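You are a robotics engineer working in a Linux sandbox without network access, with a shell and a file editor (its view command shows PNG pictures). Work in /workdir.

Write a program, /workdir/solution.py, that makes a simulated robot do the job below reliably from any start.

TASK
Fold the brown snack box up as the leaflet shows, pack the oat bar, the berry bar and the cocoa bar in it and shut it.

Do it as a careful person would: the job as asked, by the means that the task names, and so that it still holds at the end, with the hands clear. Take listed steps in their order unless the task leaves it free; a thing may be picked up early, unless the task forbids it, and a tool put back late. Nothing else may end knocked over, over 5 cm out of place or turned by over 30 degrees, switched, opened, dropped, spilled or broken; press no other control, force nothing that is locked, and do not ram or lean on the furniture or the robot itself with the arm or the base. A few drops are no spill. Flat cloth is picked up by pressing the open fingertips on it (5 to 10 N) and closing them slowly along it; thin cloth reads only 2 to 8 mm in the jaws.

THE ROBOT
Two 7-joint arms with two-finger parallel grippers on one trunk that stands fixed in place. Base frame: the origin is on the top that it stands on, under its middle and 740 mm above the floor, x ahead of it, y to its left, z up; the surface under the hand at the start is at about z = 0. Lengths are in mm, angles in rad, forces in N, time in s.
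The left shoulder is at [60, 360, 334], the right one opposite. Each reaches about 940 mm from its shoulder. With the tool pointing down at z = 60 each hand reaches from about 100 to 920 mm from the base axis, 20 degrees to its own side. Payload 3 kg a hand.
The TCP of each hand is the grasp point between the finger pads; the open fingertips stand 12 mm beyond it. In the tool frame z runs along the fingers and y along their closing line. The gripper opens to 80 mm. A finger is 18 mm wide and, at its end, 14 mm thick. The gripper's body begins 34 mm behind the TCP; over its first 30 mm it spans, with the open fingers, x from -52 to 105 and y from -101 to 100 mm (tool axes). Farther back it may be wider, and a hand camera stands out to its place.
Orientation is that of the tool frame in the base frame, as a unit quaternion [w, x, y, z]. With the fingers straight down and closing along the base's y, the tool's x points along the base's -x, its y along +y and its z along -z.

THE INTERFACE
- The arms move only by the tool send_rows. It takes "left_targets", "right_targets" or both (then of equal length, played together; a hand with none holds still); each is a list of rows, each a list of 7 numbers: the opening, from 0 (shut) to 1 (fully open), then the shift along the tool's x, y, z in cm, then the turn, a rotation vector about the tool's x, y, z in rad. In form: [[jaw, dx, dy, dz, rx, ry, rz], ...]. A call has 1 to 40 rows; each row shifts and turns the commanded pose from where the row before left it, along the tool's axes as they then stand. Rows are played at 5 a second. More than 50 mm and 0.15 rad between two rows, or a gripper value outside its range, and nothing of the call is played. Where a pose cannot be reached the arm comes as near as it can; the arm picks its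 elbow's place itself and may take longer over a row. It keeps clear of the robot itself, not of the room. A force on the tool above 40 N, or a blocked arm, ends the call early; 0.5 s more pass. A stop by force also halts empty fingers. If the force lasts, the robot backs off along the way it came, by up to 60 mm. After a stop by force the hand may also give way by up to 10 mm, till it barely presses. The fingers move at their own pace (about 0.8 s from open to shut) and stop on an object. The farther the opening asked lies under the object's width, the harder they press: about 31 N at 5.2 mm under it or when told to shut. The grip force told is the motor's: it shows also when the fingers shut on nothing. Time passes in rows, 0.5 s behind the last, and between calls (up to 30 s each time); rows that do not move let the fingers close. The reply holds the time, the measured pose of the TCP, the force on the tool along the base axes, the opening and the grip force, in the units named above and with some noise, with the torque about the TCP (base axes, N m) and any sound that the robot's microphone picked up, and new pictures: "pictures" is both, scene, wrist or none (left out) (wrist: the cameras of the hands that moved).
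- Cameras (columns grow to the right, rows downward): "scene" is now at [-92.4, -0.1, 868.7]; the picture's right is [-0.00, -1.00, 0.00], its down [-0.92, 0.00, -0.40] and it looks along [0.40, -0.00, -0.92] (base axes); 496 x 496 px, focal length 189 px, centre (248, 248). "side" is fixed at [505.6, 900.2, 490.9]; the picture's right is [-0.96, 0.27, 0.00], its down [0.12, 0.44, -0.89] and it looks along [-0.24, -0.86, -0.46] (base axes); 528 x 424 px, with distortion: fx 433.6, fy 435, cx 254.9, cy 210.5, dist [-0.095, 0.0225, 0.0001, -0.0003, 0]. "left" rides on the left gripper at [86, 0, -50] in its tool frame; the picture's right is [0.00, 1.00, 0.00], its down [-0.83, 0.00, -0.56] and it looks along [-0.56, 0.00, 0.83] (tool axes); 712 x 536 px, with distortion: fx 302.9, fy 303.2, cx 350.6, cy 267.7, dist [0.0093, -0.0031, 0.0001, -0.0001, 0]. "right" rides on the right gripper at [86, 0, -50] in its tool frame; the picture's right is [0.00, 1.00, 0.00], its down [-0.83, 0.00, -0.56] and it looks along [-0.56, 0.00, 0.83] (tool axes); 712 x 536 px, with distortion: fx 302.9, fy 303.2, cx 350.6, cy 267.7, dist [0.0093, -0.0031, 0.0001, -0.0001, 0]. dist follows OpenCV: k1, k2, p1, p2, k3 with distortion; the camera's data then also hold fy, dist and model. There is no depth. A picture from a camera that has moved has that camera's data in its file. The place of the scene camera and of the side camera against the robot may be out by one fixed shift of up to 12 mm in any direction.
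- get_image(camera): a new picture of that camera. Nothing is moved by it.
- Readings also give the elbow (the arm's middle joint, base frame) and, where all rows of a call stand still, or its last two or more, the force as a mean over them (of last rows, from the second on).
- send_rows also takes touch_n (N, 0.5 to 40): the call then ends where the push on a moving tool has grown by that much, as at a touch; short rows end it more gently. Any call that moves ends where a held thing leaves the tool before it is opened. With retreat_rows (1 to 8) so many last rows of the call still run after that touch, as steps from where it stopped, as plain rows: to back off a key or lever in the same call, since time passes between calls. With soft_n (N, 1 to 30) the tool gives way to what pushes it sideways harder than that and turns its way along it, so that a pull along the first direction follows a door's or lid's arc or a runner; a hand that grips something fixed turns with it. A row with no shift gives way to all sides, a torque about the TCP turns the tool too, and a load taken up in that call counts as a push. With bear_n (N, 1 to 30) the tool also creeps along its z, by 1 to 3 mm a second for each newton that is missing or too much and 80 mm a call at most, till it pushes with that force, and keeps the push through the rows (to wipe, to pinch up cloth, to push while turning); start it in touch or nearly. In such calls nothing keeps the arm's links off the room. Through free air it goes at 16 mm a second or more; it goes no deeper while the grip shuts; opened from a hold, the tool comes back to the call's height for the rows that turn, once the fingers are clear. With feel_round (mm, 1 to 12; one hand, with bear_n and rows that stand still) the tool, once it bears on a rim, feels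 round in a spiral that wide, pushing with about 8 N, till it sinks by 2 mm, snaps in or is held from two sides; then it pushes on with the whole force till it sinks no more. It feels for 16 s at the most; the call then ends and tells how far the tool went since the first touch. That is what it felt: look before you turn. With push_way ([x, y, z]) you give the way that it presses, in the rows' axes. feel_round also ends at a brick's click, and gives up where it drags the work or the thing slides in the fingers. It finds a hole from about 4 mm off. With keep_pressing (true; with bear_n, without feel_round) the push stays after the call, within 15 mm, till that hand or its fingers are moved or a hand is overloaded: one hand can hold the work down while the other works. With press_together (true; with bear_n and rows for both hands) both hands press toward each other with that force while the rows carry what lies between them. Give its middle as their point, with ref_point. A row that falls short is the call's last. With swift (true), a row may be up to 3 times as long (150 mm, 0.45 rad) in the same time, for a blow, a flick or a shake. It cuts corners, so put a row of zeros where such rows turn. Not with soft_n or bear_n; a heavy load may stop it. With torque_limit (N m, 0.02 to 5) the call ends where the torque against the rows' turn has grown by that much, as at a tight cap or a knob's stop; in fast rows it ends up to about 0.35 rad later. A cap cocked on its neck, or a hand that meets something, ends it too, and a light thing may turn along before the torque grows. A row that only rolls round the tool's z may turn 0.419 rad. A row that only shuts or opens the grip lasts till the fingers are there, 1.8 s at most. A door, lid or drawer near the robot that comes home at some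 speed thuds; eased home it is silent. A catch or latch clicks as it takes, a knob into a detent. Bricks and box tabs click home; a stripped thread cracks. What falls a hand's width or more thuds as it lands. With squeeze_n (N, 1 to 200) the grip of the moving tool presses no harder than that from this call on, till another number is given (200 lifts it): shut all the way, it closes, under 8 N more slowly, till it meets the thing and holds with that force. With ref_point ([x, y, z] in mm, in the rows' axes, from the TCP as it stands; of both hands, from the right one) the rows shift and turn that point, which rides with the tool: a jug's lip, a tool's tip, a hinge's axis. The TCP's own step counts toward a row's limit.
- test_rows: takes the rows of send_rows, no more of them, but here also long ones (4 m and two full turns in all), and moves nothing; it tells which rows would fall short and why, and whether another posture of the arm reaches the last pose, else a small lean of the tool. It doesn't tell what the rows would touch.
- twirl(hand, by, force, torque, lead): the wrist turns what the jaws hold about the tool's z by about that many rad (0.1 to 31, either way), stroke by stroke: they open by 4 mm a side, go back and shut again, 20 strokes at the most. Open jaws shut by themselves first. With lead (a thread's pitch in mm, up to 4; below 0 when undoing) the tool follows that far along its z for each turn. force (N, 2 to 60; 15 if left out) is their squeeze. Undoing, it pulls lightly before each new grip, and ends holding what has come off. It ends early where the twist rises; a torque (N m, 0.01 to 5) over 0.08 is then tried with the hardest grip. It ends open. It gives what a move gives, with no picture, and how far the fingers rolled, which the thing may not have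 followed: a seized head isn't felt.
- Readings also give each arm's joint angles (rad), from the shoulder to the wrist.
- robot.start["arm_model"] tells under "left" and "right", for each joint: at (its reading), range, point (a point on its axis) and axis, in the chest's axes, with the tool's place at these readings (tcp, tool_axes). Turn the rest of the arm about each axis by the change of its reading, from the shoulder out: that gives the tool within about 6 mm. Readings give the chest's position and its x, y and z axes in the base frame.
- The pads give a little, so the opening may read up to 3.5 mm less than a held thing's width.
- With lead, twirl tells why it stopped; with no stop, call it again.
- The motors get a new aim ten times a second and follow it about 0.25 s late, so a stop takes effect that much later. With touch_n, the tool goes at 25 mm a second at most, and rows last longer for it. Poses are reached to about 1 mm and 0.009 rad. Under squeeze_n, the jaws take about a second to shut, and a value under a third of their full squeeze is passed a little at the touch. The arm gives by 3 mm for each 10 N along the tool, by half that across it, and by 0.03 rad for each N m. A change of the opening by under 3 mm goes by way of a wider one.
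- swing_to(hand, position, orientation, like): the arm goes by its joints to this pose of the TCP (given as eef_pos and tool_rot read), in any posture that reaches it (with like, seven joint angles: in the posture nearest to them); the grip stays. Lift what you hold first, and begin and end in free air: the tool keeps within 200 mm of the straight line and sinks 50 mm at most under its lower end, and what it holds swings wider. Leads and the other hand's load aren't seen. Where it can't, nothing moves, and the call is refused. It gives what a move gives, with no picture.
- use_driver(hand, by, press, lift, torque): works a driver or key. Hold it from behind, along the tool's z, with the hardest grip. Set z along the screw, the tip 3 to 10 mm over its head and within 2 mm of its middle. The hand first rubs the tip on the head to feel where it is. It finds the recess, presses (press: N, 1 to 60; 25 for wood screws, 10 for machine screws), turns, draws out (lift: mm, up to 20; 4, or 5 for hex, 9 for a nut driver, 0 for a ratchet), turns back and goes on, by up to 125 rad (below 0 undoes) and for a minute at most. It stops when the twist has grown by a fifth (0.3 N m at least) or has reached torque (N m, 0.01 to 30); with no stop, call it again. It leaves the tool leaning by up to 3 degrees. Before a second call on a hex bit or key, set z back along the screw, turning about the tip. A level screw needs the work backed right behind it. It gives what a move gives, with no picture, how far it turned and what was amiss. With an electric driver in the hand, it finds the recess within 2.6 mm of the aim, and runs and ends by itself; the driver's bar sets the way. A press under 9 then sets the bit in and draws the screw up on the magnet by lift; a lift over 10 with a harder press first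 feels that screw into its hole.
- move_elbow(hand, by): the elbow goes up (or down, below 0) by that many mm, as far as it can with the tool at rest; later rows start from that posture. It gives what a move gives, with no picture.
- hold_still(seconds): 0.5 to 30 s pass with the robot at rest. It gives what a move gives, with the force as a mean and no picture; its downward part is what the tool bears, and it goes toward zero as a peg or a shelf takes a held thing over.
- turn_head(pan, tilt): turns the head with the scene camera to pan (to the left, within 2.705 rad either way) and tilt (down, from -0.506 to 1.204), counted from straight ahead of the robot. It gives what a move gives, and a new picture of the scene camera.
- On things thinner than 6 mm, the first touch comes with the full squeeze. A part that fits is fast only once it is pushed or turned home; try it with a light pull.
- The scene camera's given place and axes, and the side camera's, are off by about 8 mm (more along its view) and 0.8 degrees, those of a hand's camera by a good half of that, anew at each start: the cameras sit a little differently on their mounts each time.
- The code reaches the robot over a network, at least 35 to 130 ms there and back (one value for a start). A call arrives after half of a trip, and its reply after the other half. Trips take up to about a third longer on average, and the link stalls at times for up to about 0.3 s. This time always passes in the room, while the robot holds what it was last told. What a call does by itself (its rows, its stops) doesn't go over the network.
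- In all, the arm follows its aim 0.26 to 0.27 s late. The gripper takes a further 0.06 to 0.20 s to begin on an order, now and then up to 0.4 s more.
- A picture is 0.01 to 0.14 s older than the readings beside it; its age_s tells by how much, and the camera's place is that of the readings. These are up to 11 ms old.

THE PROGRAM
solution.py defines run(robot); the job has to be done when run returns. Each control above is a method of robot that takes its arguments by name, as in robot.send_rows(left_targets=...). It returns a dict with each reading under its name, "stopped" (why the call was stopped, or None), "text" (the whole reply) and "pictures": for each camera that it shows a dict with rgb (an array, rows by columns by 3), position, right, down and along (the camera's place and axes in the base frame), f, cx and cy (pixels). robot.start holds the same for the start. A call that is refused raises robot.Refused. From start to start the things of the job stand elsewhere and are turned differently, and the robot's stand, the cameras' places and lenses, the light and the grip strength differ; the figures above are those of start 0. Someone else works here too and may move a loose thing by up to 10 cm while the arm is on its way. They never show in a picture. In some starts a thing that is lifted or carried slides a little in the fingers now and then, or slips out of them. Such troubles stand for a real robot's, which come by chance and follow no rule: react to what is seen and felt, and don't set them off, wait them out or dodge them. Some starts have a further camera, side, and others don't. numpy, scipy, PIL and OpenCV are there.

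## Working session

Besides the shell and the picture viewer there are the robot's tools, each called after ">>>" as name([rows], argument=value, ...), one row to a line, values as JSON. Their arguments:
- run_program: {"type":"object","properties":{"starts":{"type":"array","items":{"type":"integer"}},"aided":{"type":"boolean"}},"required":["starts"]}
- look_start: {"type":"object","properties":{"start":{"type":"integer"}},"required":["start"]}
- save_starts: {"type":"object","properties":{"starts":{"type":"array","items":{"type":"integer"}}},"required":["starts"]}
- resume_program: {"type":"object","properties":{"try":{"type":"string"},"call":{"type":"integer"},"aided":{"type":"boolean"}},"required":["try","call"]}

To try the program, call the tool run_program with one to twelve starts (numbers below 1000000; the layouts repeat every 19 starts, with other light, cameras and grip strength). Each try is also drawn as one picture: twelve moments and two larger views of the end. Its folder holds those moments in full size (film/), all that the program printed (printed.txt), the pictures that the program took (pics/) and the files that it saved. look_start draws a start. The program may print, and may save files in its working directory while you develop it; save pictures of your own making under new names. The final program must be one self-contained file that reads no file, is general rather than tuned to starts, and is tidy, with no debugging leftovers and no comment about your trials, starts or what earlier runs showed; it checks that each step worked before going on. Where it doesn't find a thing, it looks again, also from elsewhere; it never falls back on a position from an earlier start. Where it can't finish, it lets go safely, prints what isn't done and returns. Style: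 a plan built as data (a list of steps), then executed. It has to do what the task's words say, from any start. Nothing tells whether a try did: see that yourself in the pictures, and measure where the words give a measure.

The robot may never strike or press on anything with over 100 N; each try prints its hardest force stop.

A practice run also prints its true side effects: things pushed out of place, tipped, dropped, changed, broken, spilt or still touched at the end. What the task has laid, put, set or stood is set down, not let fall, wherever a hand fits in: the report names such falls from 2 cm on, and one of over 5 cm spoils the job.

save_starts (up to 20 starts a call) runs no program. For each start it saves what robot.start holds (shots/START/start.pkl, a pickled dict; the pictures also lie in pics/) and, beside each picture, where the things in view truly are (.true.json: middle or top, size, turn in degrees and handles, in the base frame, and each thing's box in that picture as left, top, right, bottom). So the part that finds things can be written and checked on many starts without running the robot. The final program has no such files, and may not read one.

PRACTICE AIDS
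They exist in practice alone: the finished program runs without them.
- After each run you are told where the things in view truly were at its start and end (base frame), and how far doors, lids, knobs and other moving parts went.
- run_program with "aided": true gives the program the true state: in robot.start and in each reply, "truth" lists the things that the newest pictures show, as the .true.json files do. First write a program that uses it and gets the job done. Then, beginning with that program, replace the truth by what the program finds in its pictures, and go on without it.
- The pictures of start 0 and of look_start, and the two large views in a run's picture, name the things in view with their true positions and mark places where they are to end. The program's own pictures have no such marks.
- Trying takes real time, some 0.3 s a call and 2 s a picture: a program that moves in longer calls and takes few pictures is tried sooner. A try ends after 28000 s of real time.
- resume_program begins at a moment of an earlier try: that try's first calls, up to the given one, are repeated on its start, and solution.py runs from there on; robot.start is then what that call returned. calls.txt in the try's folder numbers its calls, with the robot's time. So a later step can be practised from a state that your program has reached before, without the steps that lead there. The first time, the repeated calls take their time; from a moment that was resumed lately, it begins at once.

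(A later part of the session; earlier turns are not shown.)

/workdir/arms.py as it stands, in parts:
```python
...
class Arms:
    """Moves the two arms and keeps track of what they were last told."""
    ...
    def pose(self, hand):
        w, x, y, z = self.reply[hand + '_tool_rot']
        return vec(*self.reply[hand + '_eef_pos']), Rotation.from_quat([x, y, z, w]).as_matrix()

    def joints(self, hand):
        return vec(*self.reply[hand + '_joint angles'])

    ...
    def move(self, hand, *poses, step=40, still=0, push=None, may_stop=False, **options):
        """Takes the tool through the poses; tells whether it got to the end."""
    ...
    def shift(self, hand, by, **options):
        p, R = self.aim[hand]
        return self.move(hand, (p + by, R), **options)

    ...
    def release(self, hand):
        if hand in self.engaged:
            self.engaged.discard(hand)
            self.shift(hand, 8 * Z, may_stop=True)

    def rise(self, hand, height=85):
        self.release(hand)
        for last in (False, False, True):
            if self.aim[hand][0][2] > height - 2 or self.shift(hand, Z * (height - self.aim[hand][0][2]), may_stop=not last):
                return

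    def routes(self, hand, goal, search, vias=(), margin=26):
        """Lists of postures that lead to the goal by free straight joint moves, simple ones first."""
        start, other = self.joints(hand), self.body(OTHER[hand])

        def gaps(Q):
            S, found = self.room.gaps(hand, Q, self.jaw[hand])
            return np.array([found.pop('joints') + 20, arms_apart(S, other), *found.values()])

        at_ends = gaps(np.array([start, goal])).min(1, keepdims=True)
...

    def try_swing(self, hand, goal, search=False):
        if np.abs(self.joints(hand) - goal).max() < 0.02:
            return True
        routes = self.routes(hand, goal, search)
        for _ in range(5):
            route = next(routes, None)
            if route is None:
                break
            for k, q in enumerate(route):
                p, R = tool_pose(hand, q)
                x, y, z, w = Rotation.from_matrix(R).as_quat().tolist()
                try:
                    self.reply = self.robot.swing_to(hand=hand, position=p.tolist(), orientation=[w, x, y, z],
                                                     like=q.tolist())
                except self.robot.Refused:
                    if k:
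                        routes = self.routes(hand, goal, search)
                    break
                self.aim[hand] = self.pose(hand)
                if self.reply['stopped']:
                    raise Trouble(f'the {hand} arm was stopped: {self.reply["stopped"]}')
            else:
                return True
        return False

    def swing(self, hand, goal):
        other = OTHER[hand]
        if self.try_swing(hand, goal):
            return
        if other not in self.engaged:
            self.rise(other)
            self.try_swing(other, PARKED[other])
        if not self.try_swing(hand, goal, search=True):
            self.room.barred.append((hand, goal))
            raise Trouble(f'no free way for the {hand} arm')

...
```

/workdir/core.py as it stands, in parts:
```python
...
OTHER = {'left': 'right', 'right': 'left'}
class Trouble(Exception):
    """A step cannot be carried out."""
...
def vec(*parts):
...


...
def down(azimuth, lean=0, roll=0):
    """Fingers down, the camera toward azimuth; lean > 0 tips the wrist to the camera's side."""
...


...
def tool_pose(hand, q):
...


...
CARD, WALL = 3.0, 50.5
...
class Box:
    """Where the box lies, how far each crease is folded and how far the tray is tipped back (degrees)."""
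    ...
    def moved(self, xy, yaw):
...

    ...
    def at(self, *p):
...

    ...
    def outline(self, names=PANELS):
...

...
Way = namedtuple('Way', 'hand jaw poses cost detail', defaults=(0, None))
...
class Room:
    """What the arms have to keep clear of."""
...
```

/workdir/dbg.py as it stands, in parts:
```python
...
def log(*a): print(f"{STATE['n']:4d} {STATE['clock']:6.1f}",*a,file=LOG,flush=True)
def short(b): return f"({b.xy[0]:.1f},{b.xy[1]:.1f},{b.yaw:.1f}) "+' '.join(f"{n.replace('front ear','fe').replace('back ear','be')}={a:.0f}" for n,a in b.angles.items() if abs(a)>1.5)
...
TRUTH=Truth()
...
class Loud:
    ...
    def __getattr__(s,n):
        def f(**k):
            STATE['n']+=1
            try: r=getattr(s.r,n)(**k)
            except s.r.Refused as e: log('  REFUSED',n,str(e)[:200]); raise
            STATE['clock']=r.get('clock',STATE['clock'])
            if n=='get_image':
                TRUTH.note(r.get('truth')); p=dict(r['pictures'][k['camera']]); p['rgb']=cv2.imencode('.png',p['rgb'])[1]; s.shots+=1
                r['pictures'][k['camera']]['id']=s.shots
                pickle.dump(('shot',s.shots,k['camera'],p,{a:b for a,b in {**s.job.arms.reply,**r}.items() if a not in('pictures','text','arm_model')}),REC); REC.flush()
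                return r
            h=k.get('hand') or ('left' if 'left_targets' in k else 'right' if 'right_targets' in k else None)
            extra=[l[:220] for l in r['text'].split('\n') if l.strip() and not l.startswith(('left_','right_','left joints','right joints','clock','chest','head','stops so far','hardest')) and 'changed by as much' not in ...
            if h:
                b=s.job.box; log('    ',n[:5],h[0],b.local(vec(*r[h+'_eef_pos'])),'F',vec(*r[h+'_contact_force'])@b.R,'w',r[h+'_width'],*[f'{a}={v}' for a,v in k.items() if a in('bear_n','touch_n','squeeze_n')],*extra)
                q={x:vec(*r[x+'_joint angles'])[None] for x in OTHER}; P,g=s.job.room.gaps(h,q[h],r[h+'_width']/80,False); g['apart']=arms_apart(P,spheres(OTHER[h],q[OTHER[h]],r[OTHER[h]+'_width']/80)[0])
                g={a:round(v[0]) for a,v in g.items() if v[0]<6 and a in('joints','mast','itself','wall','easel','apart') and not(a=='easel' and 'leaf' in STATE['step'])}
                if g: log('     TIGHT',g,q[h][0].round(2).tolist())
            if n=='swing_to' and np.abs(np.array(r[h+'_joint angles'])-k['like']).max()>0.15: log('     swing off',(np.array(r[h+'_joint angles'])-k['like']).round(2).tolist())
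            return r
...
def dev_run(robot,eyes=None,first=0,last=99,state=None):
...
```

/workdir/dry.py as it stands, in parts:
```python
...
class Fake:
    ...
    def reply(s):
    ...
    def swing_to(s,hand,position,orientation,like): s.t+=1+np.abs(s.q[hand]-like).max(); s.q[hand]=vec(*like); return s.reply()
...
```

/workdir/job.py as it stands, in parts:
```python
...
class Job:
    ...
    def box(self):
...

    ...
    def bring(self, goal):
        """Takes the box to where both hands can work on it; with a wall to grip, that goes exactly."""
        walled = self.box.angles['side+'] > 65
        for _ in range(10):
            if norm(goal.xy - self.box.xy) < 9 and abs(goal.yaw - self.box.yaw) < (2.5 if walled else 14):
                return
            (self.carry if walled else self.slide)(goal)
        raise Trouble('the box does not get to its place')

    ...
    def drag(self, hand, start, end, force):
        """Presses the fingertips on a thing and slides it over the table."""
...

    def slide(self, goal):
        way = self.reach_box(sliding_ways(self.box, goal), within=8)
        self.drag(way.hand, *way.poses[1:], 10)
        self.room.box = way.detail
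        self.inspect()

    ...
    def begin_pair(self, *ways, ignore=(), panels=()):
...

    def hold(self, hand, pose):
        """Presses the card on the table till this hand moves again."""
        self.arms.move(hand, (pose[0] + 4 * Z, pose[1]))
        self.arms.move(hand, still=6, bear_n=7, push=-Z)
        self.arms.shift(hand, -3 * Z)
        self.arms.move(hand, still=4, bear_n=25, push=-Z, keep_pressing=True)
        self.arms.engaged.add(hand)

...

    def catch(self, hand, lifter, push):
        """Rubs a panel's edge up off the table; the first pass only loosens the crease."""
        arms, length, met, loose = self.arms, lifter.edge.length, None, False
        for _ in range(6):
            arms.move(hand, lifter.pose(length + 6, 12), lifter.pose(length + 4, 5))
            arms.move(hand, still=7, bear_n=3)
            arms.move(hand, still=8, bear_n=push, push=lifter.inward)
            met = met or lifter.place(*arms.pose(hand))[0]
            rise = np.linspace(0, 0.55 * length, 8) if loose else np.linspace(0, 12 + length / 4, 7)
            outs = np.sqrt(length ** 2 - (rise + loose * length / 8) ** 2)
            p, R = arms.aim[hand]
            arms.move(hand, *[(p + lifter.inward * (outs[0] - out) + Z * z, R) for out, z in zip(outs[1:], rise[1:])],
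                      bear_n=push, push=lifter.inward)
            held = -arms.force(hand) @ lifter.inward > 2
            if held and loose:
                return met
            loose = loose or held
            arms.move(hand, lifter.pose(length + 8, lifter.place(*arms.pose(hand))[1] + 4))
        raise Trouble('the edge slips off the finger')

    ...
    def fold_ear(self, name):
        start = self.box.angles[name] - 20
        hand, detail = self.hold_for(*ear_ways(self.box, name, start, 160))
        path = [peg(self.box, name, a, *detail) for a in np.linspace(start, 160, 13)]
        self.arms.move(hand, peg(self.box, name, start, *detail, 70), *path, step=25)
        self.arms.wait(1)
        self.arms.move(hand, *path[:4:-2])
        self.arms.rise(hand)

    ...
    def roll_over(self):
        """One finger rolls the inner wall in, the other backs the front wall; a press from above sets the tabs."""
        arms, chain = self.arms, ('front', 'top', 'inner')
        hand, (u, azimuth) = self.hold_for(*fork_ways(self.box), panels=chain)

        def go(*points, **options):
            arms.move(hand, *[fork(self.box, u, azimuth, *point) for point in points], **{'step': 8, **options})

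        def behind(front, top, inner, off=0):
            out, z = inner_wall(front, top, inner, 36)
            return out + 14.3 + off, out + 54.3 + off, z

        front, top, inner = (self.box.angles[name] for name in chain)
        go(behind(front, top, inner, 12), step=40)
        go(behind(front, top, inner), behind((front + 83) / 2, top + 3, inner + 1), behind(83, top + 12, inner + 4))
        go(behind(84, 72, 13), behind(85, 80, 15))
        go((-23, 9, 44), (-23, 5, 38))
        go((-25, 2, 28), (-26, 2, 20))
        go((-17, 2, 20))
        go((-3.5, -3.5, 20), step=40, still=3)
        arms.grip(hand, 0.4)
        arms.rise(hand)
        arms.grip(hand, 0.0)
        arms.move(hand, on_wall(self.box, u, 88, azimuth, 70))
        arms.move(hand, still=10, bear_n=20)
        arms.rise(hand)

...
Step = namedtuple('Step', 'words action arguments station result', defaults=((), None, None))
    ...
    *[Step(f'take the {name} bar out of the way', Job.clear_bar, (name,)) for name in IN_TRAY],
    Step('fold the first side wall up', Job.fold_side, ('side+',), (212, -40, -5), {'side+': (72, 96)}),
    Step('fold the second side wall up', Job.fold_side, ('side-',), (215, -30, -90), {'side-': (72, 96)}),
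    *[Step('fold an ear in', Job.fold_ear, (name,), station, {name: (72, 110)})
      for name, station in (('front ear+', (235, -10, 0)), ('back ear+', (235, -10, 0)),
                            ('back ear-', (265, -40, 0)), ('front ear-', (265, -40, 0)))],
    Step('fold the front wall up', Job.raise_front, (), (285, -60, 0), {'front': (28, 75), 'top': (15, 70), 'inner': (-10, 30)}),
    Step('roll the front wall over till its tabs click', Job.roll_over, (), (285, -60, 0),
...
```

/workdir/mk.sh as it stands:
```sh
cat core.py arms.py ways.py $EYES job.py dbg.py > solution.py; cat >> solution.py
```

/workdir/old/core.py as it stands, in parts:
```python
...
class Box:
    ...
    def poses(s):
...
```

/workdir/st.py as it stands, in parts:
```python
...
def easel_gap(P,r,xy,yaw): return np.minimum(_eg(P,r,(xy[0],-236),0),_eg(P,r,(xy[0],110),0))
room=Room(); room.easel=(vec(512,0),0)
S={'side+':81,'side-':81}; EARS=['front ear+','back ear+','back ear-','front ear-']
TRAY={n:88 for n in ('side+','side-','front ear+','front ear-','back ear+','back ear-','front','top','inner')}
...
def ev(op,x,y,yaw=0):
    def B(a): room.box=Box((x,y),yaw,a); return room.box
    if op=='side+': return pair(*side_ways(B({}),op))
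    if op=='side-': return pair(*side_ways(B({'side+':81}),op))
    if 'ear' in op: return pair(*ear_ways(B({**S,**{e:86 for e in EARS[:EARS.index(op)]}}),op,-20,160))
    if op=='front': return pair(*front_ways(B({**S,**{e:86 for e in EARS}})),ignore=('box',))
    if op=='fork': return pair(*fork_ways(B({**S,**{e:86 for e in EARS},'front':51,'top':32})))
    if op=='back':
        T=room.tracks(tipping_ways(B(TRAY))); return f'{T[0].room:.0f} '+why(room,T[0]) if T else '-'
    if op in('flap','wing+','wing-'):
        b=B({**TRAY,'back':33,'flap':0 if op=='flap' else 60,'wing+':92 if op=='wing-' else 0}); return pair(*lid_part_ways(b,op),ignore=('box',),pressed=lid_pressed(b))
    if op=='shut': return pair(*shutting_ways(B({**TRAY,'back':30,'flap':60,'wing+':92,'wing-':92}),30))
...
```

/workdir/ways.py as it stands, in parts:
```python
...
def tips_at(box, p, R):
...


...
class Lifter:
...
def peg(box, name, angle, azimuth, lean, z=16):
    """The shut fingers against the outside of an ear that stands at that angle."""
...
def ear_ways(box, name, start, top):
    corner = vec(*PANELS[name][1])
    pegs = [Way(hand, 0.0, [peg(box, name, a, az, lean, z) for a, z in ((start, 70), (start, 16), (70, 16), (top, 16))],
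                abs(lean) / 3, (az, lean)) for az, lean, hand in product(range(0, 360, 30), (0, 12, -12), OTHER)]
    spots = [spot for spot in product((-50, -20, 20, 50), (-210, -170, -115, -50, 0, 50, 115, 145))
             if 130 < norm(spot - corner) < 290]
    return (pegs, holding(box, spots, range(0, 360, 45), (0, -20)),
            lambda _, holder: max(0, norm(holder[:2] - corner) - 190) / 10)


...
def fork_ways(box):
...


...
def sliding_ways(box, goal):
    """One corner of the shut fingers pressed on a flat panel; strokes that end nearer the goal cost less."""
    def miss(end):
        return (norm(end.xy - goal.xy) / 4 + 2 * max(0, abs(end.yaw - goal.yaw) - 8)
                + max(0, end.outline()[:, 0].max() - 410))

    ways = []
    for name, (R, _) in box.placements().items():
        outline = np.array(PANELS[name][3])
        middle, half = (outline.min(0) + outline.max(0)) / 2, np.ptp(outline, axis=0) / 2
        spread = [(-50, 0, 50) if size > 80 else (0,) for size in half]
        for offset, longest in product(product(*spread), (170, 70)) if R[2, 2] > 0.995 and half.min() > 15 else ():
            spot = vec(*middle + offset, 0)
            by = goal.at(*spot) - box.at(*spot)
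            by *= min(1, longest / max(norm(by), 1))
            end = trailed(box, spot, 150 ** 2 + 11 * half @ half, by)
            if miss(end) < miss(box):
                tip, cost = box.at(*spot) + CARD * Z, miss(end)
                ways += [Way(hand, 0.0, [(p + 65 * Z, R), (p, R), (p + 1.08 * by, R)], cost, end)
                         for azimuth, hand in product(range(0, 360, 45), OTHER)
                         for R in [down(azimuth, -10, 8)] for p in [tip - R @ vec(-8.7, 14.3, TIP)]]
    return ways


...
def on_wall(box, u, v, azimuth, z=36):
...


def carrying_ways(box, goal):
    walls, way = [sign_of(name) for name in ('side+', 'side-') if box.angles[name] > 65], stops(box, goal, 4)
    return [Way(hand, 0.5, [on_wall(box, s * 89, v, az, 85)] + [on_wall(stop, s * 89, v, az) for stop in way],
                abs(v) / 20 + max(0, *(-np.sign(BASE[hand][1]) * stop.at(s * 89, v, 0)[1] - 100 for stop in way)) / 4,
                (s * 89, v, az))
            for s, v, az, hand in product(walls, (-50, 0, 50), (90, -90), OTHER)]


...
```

```bash
cd /workdir && cat > sub.py <<'E'
def sub(f,a,b):
    s=open(f).read(); assert s.count(a)==1,(f,a,s.count(a)); open(f,'w').write(s.replace(a,b))
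def cut(f,a,b,new):
    s=open(f).read(); i=s.index(a); j=s.index(b,i); open(f,'w').write(s[:i]+new+s[j:])
E
python3 - <<'E'
from sub import *
cut('job.py','    def hold(self','    def catch(','''    def hold(self, hand, pose, force=25):
        """Presses the card on the table till this hand moves again."""
        self.arms.move(hand, (pose[0] + Z * (6 + 9 * abs(pose[1][2, 0])), pose[1]), step=25)
        self.arms.move(hand, still=8, bear_n=7, push=-Z)
        self.arms.shift(hand, -Z * (force - 7) / 6)
        self.arms.move(hand, still=4, bear_n=force, push=-Z, keep_pressing=True)
        self.arms.engaged.add(hand)

    def hold_for(self, *ways, force=25, **options):
        """Holds the card down with one hand and has the other ready; returns that one's way."""
        worker, holder = self.begin_pair(*ways, **options)
        u, v, azimuth, lean = holder.detail
        self.hold(holder.hand, tips_at(self.box, vec(u, v, CARD), down(azimuth, lean)), force)
        return worker.hand, worker.detail

''')
sub('job.py','ear_ways(self.box, name, start, 160))','ear_ways(self.box, name, start, 160), force=14)')
sub('job.py','*detail, 70), *path, step=25)\n','*detail, 70), path[0], step=25)\n        self.arms.move(hand, *path[1:], step=7)\n')
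sub('job.py','fork_ways(self.box), panels=chain)','fork_ways(self.box), force=18, panels=chain)')
sub('job.py',"(212, -40, -5)","(212, -40, -12)")
sub('job.py',"else 14):","else 24):")
sub('ways.py',"abs(end.yaw - goal.yaw) - 8)","abs(end.yaw - goal.yaw) - 17)")
sub('ways.py',"""            by = goal.at(*spot) - box.at(*spot)
""","""            by = box.moved(goal.xy, np.clip(box.yaw, goal.yaw - 12, goal.yaw + 12)).at(*spot) - box.at(*spot)
""")
sub('ways.py',"if miss(end) < miss(box):","if miss(end) < miss(box) - 1.5:")
sub('ways.py',"(p + 1.08 * by, R)], cost, end)","(p + 1.08 * by, R), (p + by + 70 * Z, R)], cost, end)")
sub('job.py',"self.drag(way.hand, *way.poses[1:], 10)","self.drag(way.hand, *way.poses[1:3], 10)")
sub('ways.py',"""[on_wall(box, s * 89, v, az, 85)] + [on_wall(stop, s * 89, v, az) for stop in way],
""","""[on_wall(stop, s * 89, v, az, z) for stop, z in ((box, 85), *product(way, [36]), (goal, 85))],
""")
sub('ways.py',"""    pegs = [Way(hand, 0.0, [peg(box, name, a, az, lean, z) for a, z in ((start, 70), (start, 16), (70, 16), (top, 16))],
""","""    sweep = [(start, 70), *product(np.linspace(start, top, 5), [16])]
    pegs = [Way(hand, 0.0, [peg(box, name, a, az, lean, z) for a, z in sweep],
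""")
cut('arms.py','    def rise(','    def routes(','''    def rise(self, hand, height=85):
        self.release(hand)
        for _ in range(3):
            if self.aim[hand][0][2] > height - 2 or self.shift(hand, Z * (height - self.aim[hand][0][2]), may_stop=True):
                return

''')
cut('arms.py','    def try_swing(','    def swing(','''    def leg(self, hand, goal):
        """One straight joint move; a short one goes by rows where the robot will not swing."""
        start, (p, R) = self.joints(hand), tool_pose(hand, goal)
        x, y, z, w = Rotation.from_matrix(R).as_quat().tolist()
        try:
            self.reply = self.robot.swing_to(hand=hand, position=p.tolist(), orientation=[w, x, y, z], like=goal.tolist())
        except self.robot.Refused:
            return np.abs(goal - start).max() < 0.7 and self.move(
                hand, *[tool_pose(hand, q) for q in np.linspace(start, goal, 7)[1:]], may_stop=True)
        self.aim[hand] = self.pose(hand)
        if self.reply['stopped']:
            raise Trouble(f'the {hand} arm was stopped: {self.reply["stopped"]}')
        return True

    def try_swing(self, hand, goal, search=False):
        if np.abs(self.joints(hand) - goal).max() < 0.02:
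            return True
        routes = self.routes(hand, goal, search)
        for _ in range(5):
            route, before = next(routes, None), self.reply
            if route is None or all(self.leg(hand, q) for q in route):
                return route is not None
            if self.reply is not before:
                routes = self.routes(hand, goal, search)
        return False

''')
sub('dbg.py',"except s.r.Refused as e: log(","except s.r.Refused as e: STATE['n']-=1; log(")
sub('st.py',"op,-20,160))","op,START[0],160))")
sub('st.py',"room=Room();","START=[-20]; room=Room();")
E
cat > s12.py <<'E'
from st import *
import sys
for op,x,ys,yaw in eval(sys.argv[1]):
    b=Box((x,0),yaw,S)
    print(op,x,yaw,'xmax %.0f'%b.outline()[:,0].max(),' | '.join(f'{y}: '+ev(op,x,y,yaw) for y in ys),flush=True)
E
export OMP_NUM_THREADS=1 OPENBLAS_NUM_THREADS=1; (python3 s12.py "[('front ear-',x,(-70,-40,-10,20),yaw) for x,yaw in ((265,0),(285,0),(265,-15),(285,-15),(265,-30))]" > /tmp/a.txt 2>&1 & python3 s12.py "[('back ear-',x,(-70,-40,-10,20),0) for x in (265,285)]+[(op,x,(-40,-10,20),0) for op in ('front ear+','back ear+') for x in (235,250)]" > /tmp/b.txt 2>&1; wait); cat /tmp/a.txt /tmp/b.txt
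```

```text
front ear- 265 0 xmax 388 -70: 8 l(150,0)jo8ma9 r(20,-50,180,0)jo20bo10 | -40: 15 l(90,-12)jo15bo22 r(20,-115,90,-20) | -10: 2 r(180,12)ma4 l(50,115,180,-20)bo3 | 20: 2 r(180,12)ma13 l(50,115,180,-20)bo3
front ear- 285 0 xmax 408 -70: 10 l(150,0)jo11 r(20,-50,180,0)bo10 | -40: 19 l(90,-12)jo19bo22 r(20,-115,90,-20) | -10: 2 r(180,12)ma19 l(50,115,180,-20)bo3 | 20: 2 r(180,12) l(50,115,180,-20)bo3
front ear- 265 -15 xmax 394 -70: 8 l(240,-12)jo13 r(20,-50,270,0)jo13bo8 | -40: 5 l(90,-12)jo5bo22 r(20,-50,270,0)bo8 | -10: 1 r(180,12) l(50,115,180,-20)bo3ea21 | 20: 2 r(180,12) l(50,115,180,-20)bo3ea21
front ear- 285 -15 xmax 414 -70: 6 l(0,0)jo6 r(20,-50,315,0)jo21bo6 | -40: 5 l(0,-12)jo9 r(20,-50,315,0)bo6 | -10: 2 r(180,12) l(50,115,180,-20)bo3ea3 | 20: 2 r(180,12) l(50,115,180,-20)bo3ea3
front ear- 265 -30 xmax 432 -70: 5 l(180,0)jo5 r(50,0,0,0)bo5 | -40: 10 l(120,-12)jo11bo14 r(-20,-115,225,-20)jo20bo10 | -10: 0 l(0,12)jo1 r(20,-50,315,0)bo6 | 20: -8 r(210,12)bo19 l(20,115,225,-20)bo3
back ear- 265 0 xmax 388 -70: 22 l(120,0) r(50,-210,180,-20) | -40: 29 l(0,-12) r(50,-210,180,-20) | -10: 23 l(120,0) r(50,-210,135,-20) | 20: 28 l(0,-12) r(50,-210,180,-20)
back ear- 285 0 xmax 408 -70: 26 l(0,-12) r(50,-210,180,-20) | -40: 26 l(0,-12) r(50,-210,180,-20) | -10: 26 l(0,-12) r(50,-210,180,-20) | 20: 26 l(0,-12) r(50,-210,180,-20)
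front ear+ 235 0 xmax 358 -40: 9 l(180,0) r(-20,-50,225,0)jo9bo13 | -10: 25 l(210,0) r(50,-115,0,-20) | 20: 29 l(180,0) r(20,-115,0,-20)
front ear+ 250 0 xmax 373 -40: 17 l(210,0)ea17 r(50,-115,0,-20) | -10: 26 l(180,0) r(20,-115,0,-20) | 20: 26 l(180,0) r(20,-115,225,0)
back ear+ 235 0 xmax 358 -40: 24 r(180,0) l(20,115,0,-20) | -10: 24 r(180,0) l(20,115,0,-20) | 20: 7 r(300,0)ea7 l(20,50,90,0)bo8
back ear+ 250 0 xmax 373 -40: 28 r(180,0) l(20,145,270,-20) | -10: 24 r(180,0) l(20,115,0,-20) | 20: 17 r(180,0) l(20,115,0,-20)
```

```bash
cd /workdir && sed -i "s/EARS=\['front ear+','back ear+','back ear-','front ear-'\]/EARS=['front ear-','front ear+','back ear+','back ear-']/" st.py; export OMP_NUM_THREADS=1 OPENBLAS_NUM_THREADS=1; (python3 s12.py "[('front ear-',x,(-90,-60,-30,0,30),yaw) for x,yaw in ((215,-90),(200,-90),(200,-70))]" > /tmp/a.txt 2>&1 & python3 s12.py "[('front ear+',x,(-60,-30,0,30,60),-90) for x in (215,200)]+[('back ear+',x,(-55,-40,-25),0) for x in (250,265)]+[('back ear-',x,(-55,-40,-25),0) for x in (250,)]" > /tmp/b.txt 2>&1; wait); cat /tmp/a.txt /tmp/b.txt
```

```text
front ear- 215 -90 xmax 408 -90: 12 l(210,12)bo19ea12 r(50,115,0,0)ea15 | -60: 21 l(270,0) r(50,-115,0,-20)jo21ma21 | -30: 13 l(270,0) r(20,-50,315,0)jo19ma13bo13 | 0: 13 l(270,0) r(20,-50,315,0)ma19bo13 | 30: 13 l(270,0) r(20,-50,315,0)bo13
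front ear- 200 -90 xmax 392 -90: 15 l(210,12)bo19 r(50,115,0,0) | -60: 15 l(210,12)bo19 r(50,115,0,0) | -30: 15 l(210,12)bo19 r(50,115,0,0) | 0: 23 l(150,0) r(50,0,0,0) | 30: 23 l(150,0) r(50,0,0,0)
front ear- 200 -70 xmax 409 -90: 17 l(180,12) r(50,115,0,0) | -60: 23 l(180,12) r(50,50,0,0) | -30: 15 l(180,0)jo15 r(50,0,0,0)jo17 | 0: 19 l(60,12)bo22 r(20,-50,45,-20)ma19 | 30: 15 l(180,-12)jo15bo20 r(50,-50,0,0)
front ear+ 215 -90 xmax 408 -60: 21 r(300,0) l(50,-115,0,-20)ma21 | -30: 13 r(270,0) l(-20,-50,225,0)bo13 | 0: 13 r(270,0) l(-20,-50,225,0)ma19bo13 | 30: 13 r(270,0) l(-20,-50,225,0)jo19ma13bo13 | 60: 21 r(270,0) l(-50,-115,180,-20)jo21ma21
front ear+ 200 -90 xmax 392 -60: 14 r(60,0)jo17ea20 l(20,-50,45,-20)ma18 | -30: 13 r(30,0) l(-20,-50,225,0)ma16bo13 | 0: 9 r(30,0) l(20,-50,225,0)ma9bo14 | 30: 13 r(60,0)ea20 l(-20,-50,135,-20)ma19 | 60: 13 r(60,0)ea20 l(-20,-50,135,-20)
back ear+ 250 0 xmax 373 -55: 28 r(180,0) l(20,145,270,-20) | -40: 28 r(180,0) l(20,145,270,-20) | -25: 22 r(180,0) l(20,145,270,-20)
back ear+ 265 0 xmax 388 -55: 22 r(180,12)bo22 l(20,145,270,-20) | -40: 22 r(180,12)bo22 l(20,145,270,-20) | -25: 19 r(210,12)jo19bo21ea19 l(20,115,270,-20)
back ear- 250 0 xmax 373 -55: 21 l(120,0) r(50,-210,180,-20)jo22 | -40: 25 l(0,-12) r(50,-210,180,-20) | -25: 28 l(0,-12) r(50,-210,180,-20)
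```

```bash
cd /workdir && python3 - <<'E'
from sub import *
cut('job.py',"    *[Step('fold an ear in'","    Step('fold the front wall up'","""    *[Step('fold an ear in', Job.fold_ear, (name,), station, {name: (72, 110)})
      for name, station in (('front ear-', (212, -30, -90)), ('front ear+', (212, -30, -90)),
                            ('back ear+', (255, -40, 0)), ('back ear-', (255, -40, 0)))],
""")
sub('job.py',"(215, -30, -90), {'side-'","(212, -30, -90), {'side-'")
sub('job.py',"""        go((-23, 9, 44), (-23, 5, 38))
""","""        go((-25, 33, 52), step=40, still=1)
        go((-24, 33, 39))
        go(*[(-23, outer, 38) for outer in (26, 19, 12, 5)], still=1)
""")
E
sh mk.sh <<'E'
def run(robot):
    mv=Arms.move
    def move(s,hand,*p,**k):
        r=mv(s,hand,*p,**k)
        if s.engaged and hand not in s.engaged: s.robot.get_image(camera=hand); s.robot.get_image(camera=OTHER[hand]); log('        ',short(TRUTH.box))
        return r
    Arms.move=move
    job=dev_run(robot,first=13,last=13,state='/workdir/runs/090_start27/state13.pkl')
E
sed -n 291p runs/090_start27/calls.txt
```

```text
291 509.3 s get_image
```

>>> resume_program(try="090_start27", call=291, aided=true)

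```text
start 27: the program ran to its end; ended at 537 s after 22 calls; force stops 6, the hardest at 53 N; side effects: none; picture: runs/091_start27/film.png
truly, at the start (base frame, mm): brown snack box middle [180.0, -29.0, 2.0], turned -177.0 degrees; oat bar middle [523.0, 417.0, 10.0], turned -24.0 degrees; brown snack box inside top [180.0, -30.0, 3.0], turned -177.0 degrees; berry bar middle [302.0, 453.0, 10.0], turned 119.0 degrees; cocoa bar middle [376.0, -563.0, 10.0], turned -75.0 degrees; leaflet middle [415.0, -79.0, 133.0], turned -89.0 degrees; battery pack middle [500.0, 270.0, 13.0], turned -168.0 degrees; brown snack box left back ear middle [297.0, -137.0, 2.0], turned to 0.0 degrees (shut 90.0, open 0.0); brown snack box left lid wing middle [294.0, -251.0, 2.0], turned to 0.0 degrees (shut 90.0, open 0.0); charging chart middle [761.0, -50.0, 133.0], turned 90.0 degrees; brown snack box left side middle [290.0, -22.0, 2.0], turned to 0.0 degrees (shut 90.0, open 0.0); brown snack box lid middle [194.0, -253.0, 2.0], turned to 0.0 degrees (shut 90.0, open 0.0); brown snack box back wall middle [187.0, -144.0, 2.0], turned to -0.0 degrees (shut 90.0, open 0.0); brown snack box left front ear middle [283.0, 95.0, 2.0], turned to -0.0 degrees (shut 90.0, open 0.0); brown snack box lid flap middle [200.0, -359.0, 2.0], turned to 0.0 degrees (shut 90.0, open 0.0)
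truly, at the end (base frame, mm): brown snack box middle [525.0, -578.0, 63.0], turned 17.0 degrees; oat bar middle [523.0, 417.0, 10.0], turned -24.0 degrees; brown snack box inside top [523.0, -576.0, 64.0], turned 17.0 degrees; berry bar middle [302.0, 453.0, 10.0], turned 119.0 degrees; cocoa bar middle [376.0, -563.0, 10.0], turned -75.0 degrees; brown snack box right side middle [608.0, -551.0, 125.0], turned to 31.3 degrees (shut 90.0, open 0.0); brown snack box right front ear middle [642.0, -663.0, 132.0], turned to -11.2 degrees (shut 90.0, open 0.0); brown snack box right back ear middle [569.0, -447.0, 122.0], turned to 33.6 degrees (shut 90.0, open 0.0); brown snack box front wall middle [559.0, -671.0, 52.0], turned to -75.2 degrees (shut 90.0, open 0.0); brown snack box left front ear middle [483.0, -682.0, 66.0], turned to 85.4 degrees (shut 90.0, open 0.0); brown snack box left side middle [438.0, -602.0, 41.0], turned to 83.3 degrees (shut 90.0, open 0.0); brown snack box back wall middle [496.0, -467.0, 54.0], turned to 2.0 degrees (shut 90.0, open 0.0); brown snack box wall top middle [573.0, -676.0, 30.0], turned to -19.6 degrees (shut 90.0, open 0.0); brown snack box left back ear middle [437.0, -508.0, 48.0], turned to 85.4 degrees (shut 90.0, open 0.0); brown snack box inner wall middle [585.0, -672.0, 6.0], turned to -2.3 degrees (shut 90.0, open 0.0); brown snack box right lid wing middle [543.0, -335.0, 111.0], turned to 1.6 degrees (shut 90.0, open 0.0)
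truly, parts that move: brown snack box left back ear turns from 90 (shut) to 0 (open) degrees: 0 at the start, -13.9 to 158.6 on the way, 85.4 at the end; brown snack box left lid wing turns from 90 (shut) to 0 (open) degrees: 0 at the start, 0 to 0.3 on the way, 0.2 at the end; brown snack box left side turns from 90 (shut) to 0 (open) degrees: 0 at the start, 0 to 141.2 on the way, 83.3 at the end; brown snack box lid turns from 90 (shut) to 0 (open) degrees: 0 at the start, -1.1 to 26.5 on the way, 11.4 at the end; brown snack box back wall turns from 90 (shut) to 0 (open) degrees: -0 at the start, -8.5 to 16.5 on the way, 2 at the end; brown snack box left front ear turns from 90 (shut) to 0 (open) degrees: -0 at the start, -13.9 to 154.8 on the way, 85.4 at the end; brown snack box lid flap turns from 90 (shut) to 0 (open) degrees: 0 at the start, -131 to 0.2 on the way, -73.3 at the end; brown snack box front wall turns from 90 (shut) to 0 (open) degrees: -0 at the start, -140 to 0.9 on the way, -75.2 at the end
   ! 296 13 roll_over: the box is not where it was
   ! 301 13 roll_over: no hand gets at the box
   ! 304 13 roll_over: no hand gets at the box
   ! 307 13 roll_over: no hand gets at the box
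   ! 310 13 roll_over: no hand gets at the box
FAILED 13 roll the front wall over till its tabs click no hand gets at the box
end 313 536 s; real 349 cpu 5 (528.4,-589.0,-163.0) floor=29 side+=83 side-=31 fe+=85 fe-=-11 be+=85 be-=34 front=-75 top=-20 inner=-2 back=2 lid=11 flap=-73 wing-=2
```

View /workdir/runs/091_start27/film.png

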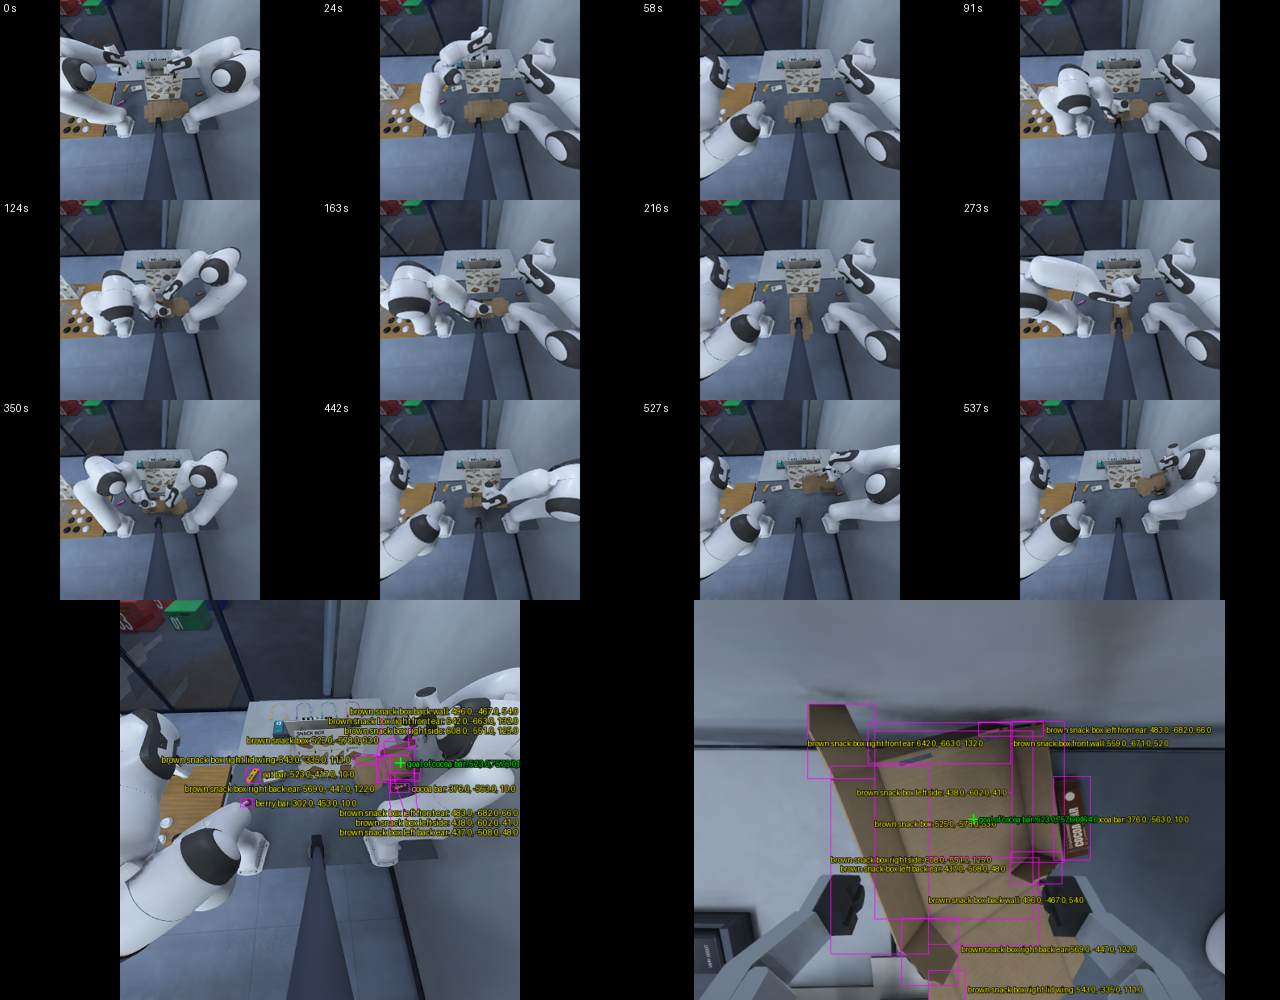

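```bash
cd /workdir && diff <(cut -d' ' -f1,2,4 runs/090_start27/calls.txt | head -291) <(cut -d' ' -f1,2,4 runs/091_start27/calls.txt | head -291) | grep '^[<>]' | sort -k2,2n -s | awk 'NR%2==1{a=$3;n=$2;c=$4} NR%2==0{d=$3-a; if (d-l>0.25||l-d>0.25) print n,c,a,d; l=d}' | head -20; grep -n "STEP" runs/090_start27/log.txt | cut -c1-60
```

```text
89 send_rows 160.3 -0.3
125 send_rows 215.5 0.2
149 send_rows 263.8 0.4
169 send_rows 301.7 0.7
184 send_rows 329.9 1.1
219 send_rows 384.4 1.6
223 send_rows 392.6 0.8
243 send_rows 431.1 0.7
282 send_rows 495.3 -1.5
1:   0    0.0 == STEP 0 find_things real 0 cpu 1
9:   7    7.0 == STEP 1 set_leaflet_aside real 6 cpu 1
30:  29   37.7 == STEP 2 calibrate real 29 cpu 2
53:  52   75.3 == STEP 3 clear_bar oat real 57 cpu 4
57:  52   75.3 == STEP 4 clear_bar berry real 57 cpu 4
61:  52   75.3 == STEP 5 clear_bar cocoa real 57 cpu 4
65:  52   75.3 == STEP 6 fold_side side+ real 57 cpu 4
108:  93  164.7 == STEP 7 fold_side side- real 135 cpu 17
200: 154  270.2 == STEP 8 fold_ear front ear+ real 231 cpu 2
231: 183  322.8 == STEP 9 fold_ear back ear+ real 286 cpu 32
253: 203  359.1 == STEP 10 fold_ear back ear- real 321 cpu 3
285: 233  406.5 == STEP 11 fold_ear front ear- real 364 cpu 
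305: 252  444.0 == STEP 12 raise_front real 395 cpu 51
347: 291  509.0 == STEP 13 roll_over real 450 cpu 54
```

```bash
cd /workdir && cat >> dbg.py <<'E'
def trace(*words):
    mv=Arms.move
    def move(s,hand,*p,**k):
        r=mv(s,hand,*p,**k)
        if any(w in STATE['step'] for w in words) and p and hand not in s.engaged and (s.engaged or 'shut' in STATE['step']): s.robot.get_image(camera=hand); log('        ',short(TRUTH.box))
        return r
    Arms.move=move
E
sh mk.sh <<'E'
def run(robot): trace('roll_over'); dev_run(robot)
E
python3 dry.py 8 | cut -c1-150 | tail
```

```text
===== 8
   park berry [302. 453.   0. 119.] [370 430   0  90]
   ! 339 19 pack berry: the berry bar is hard to reach
end 414 715 s; real 84 cpu 85 (204.4,33.0,0.0) side+=81 side-=81 fe+=86 fe-=86 be+=86 be-=86 front=88 top=85 inner=94 back=88 lid=92 flap=59 wing+=91 
```

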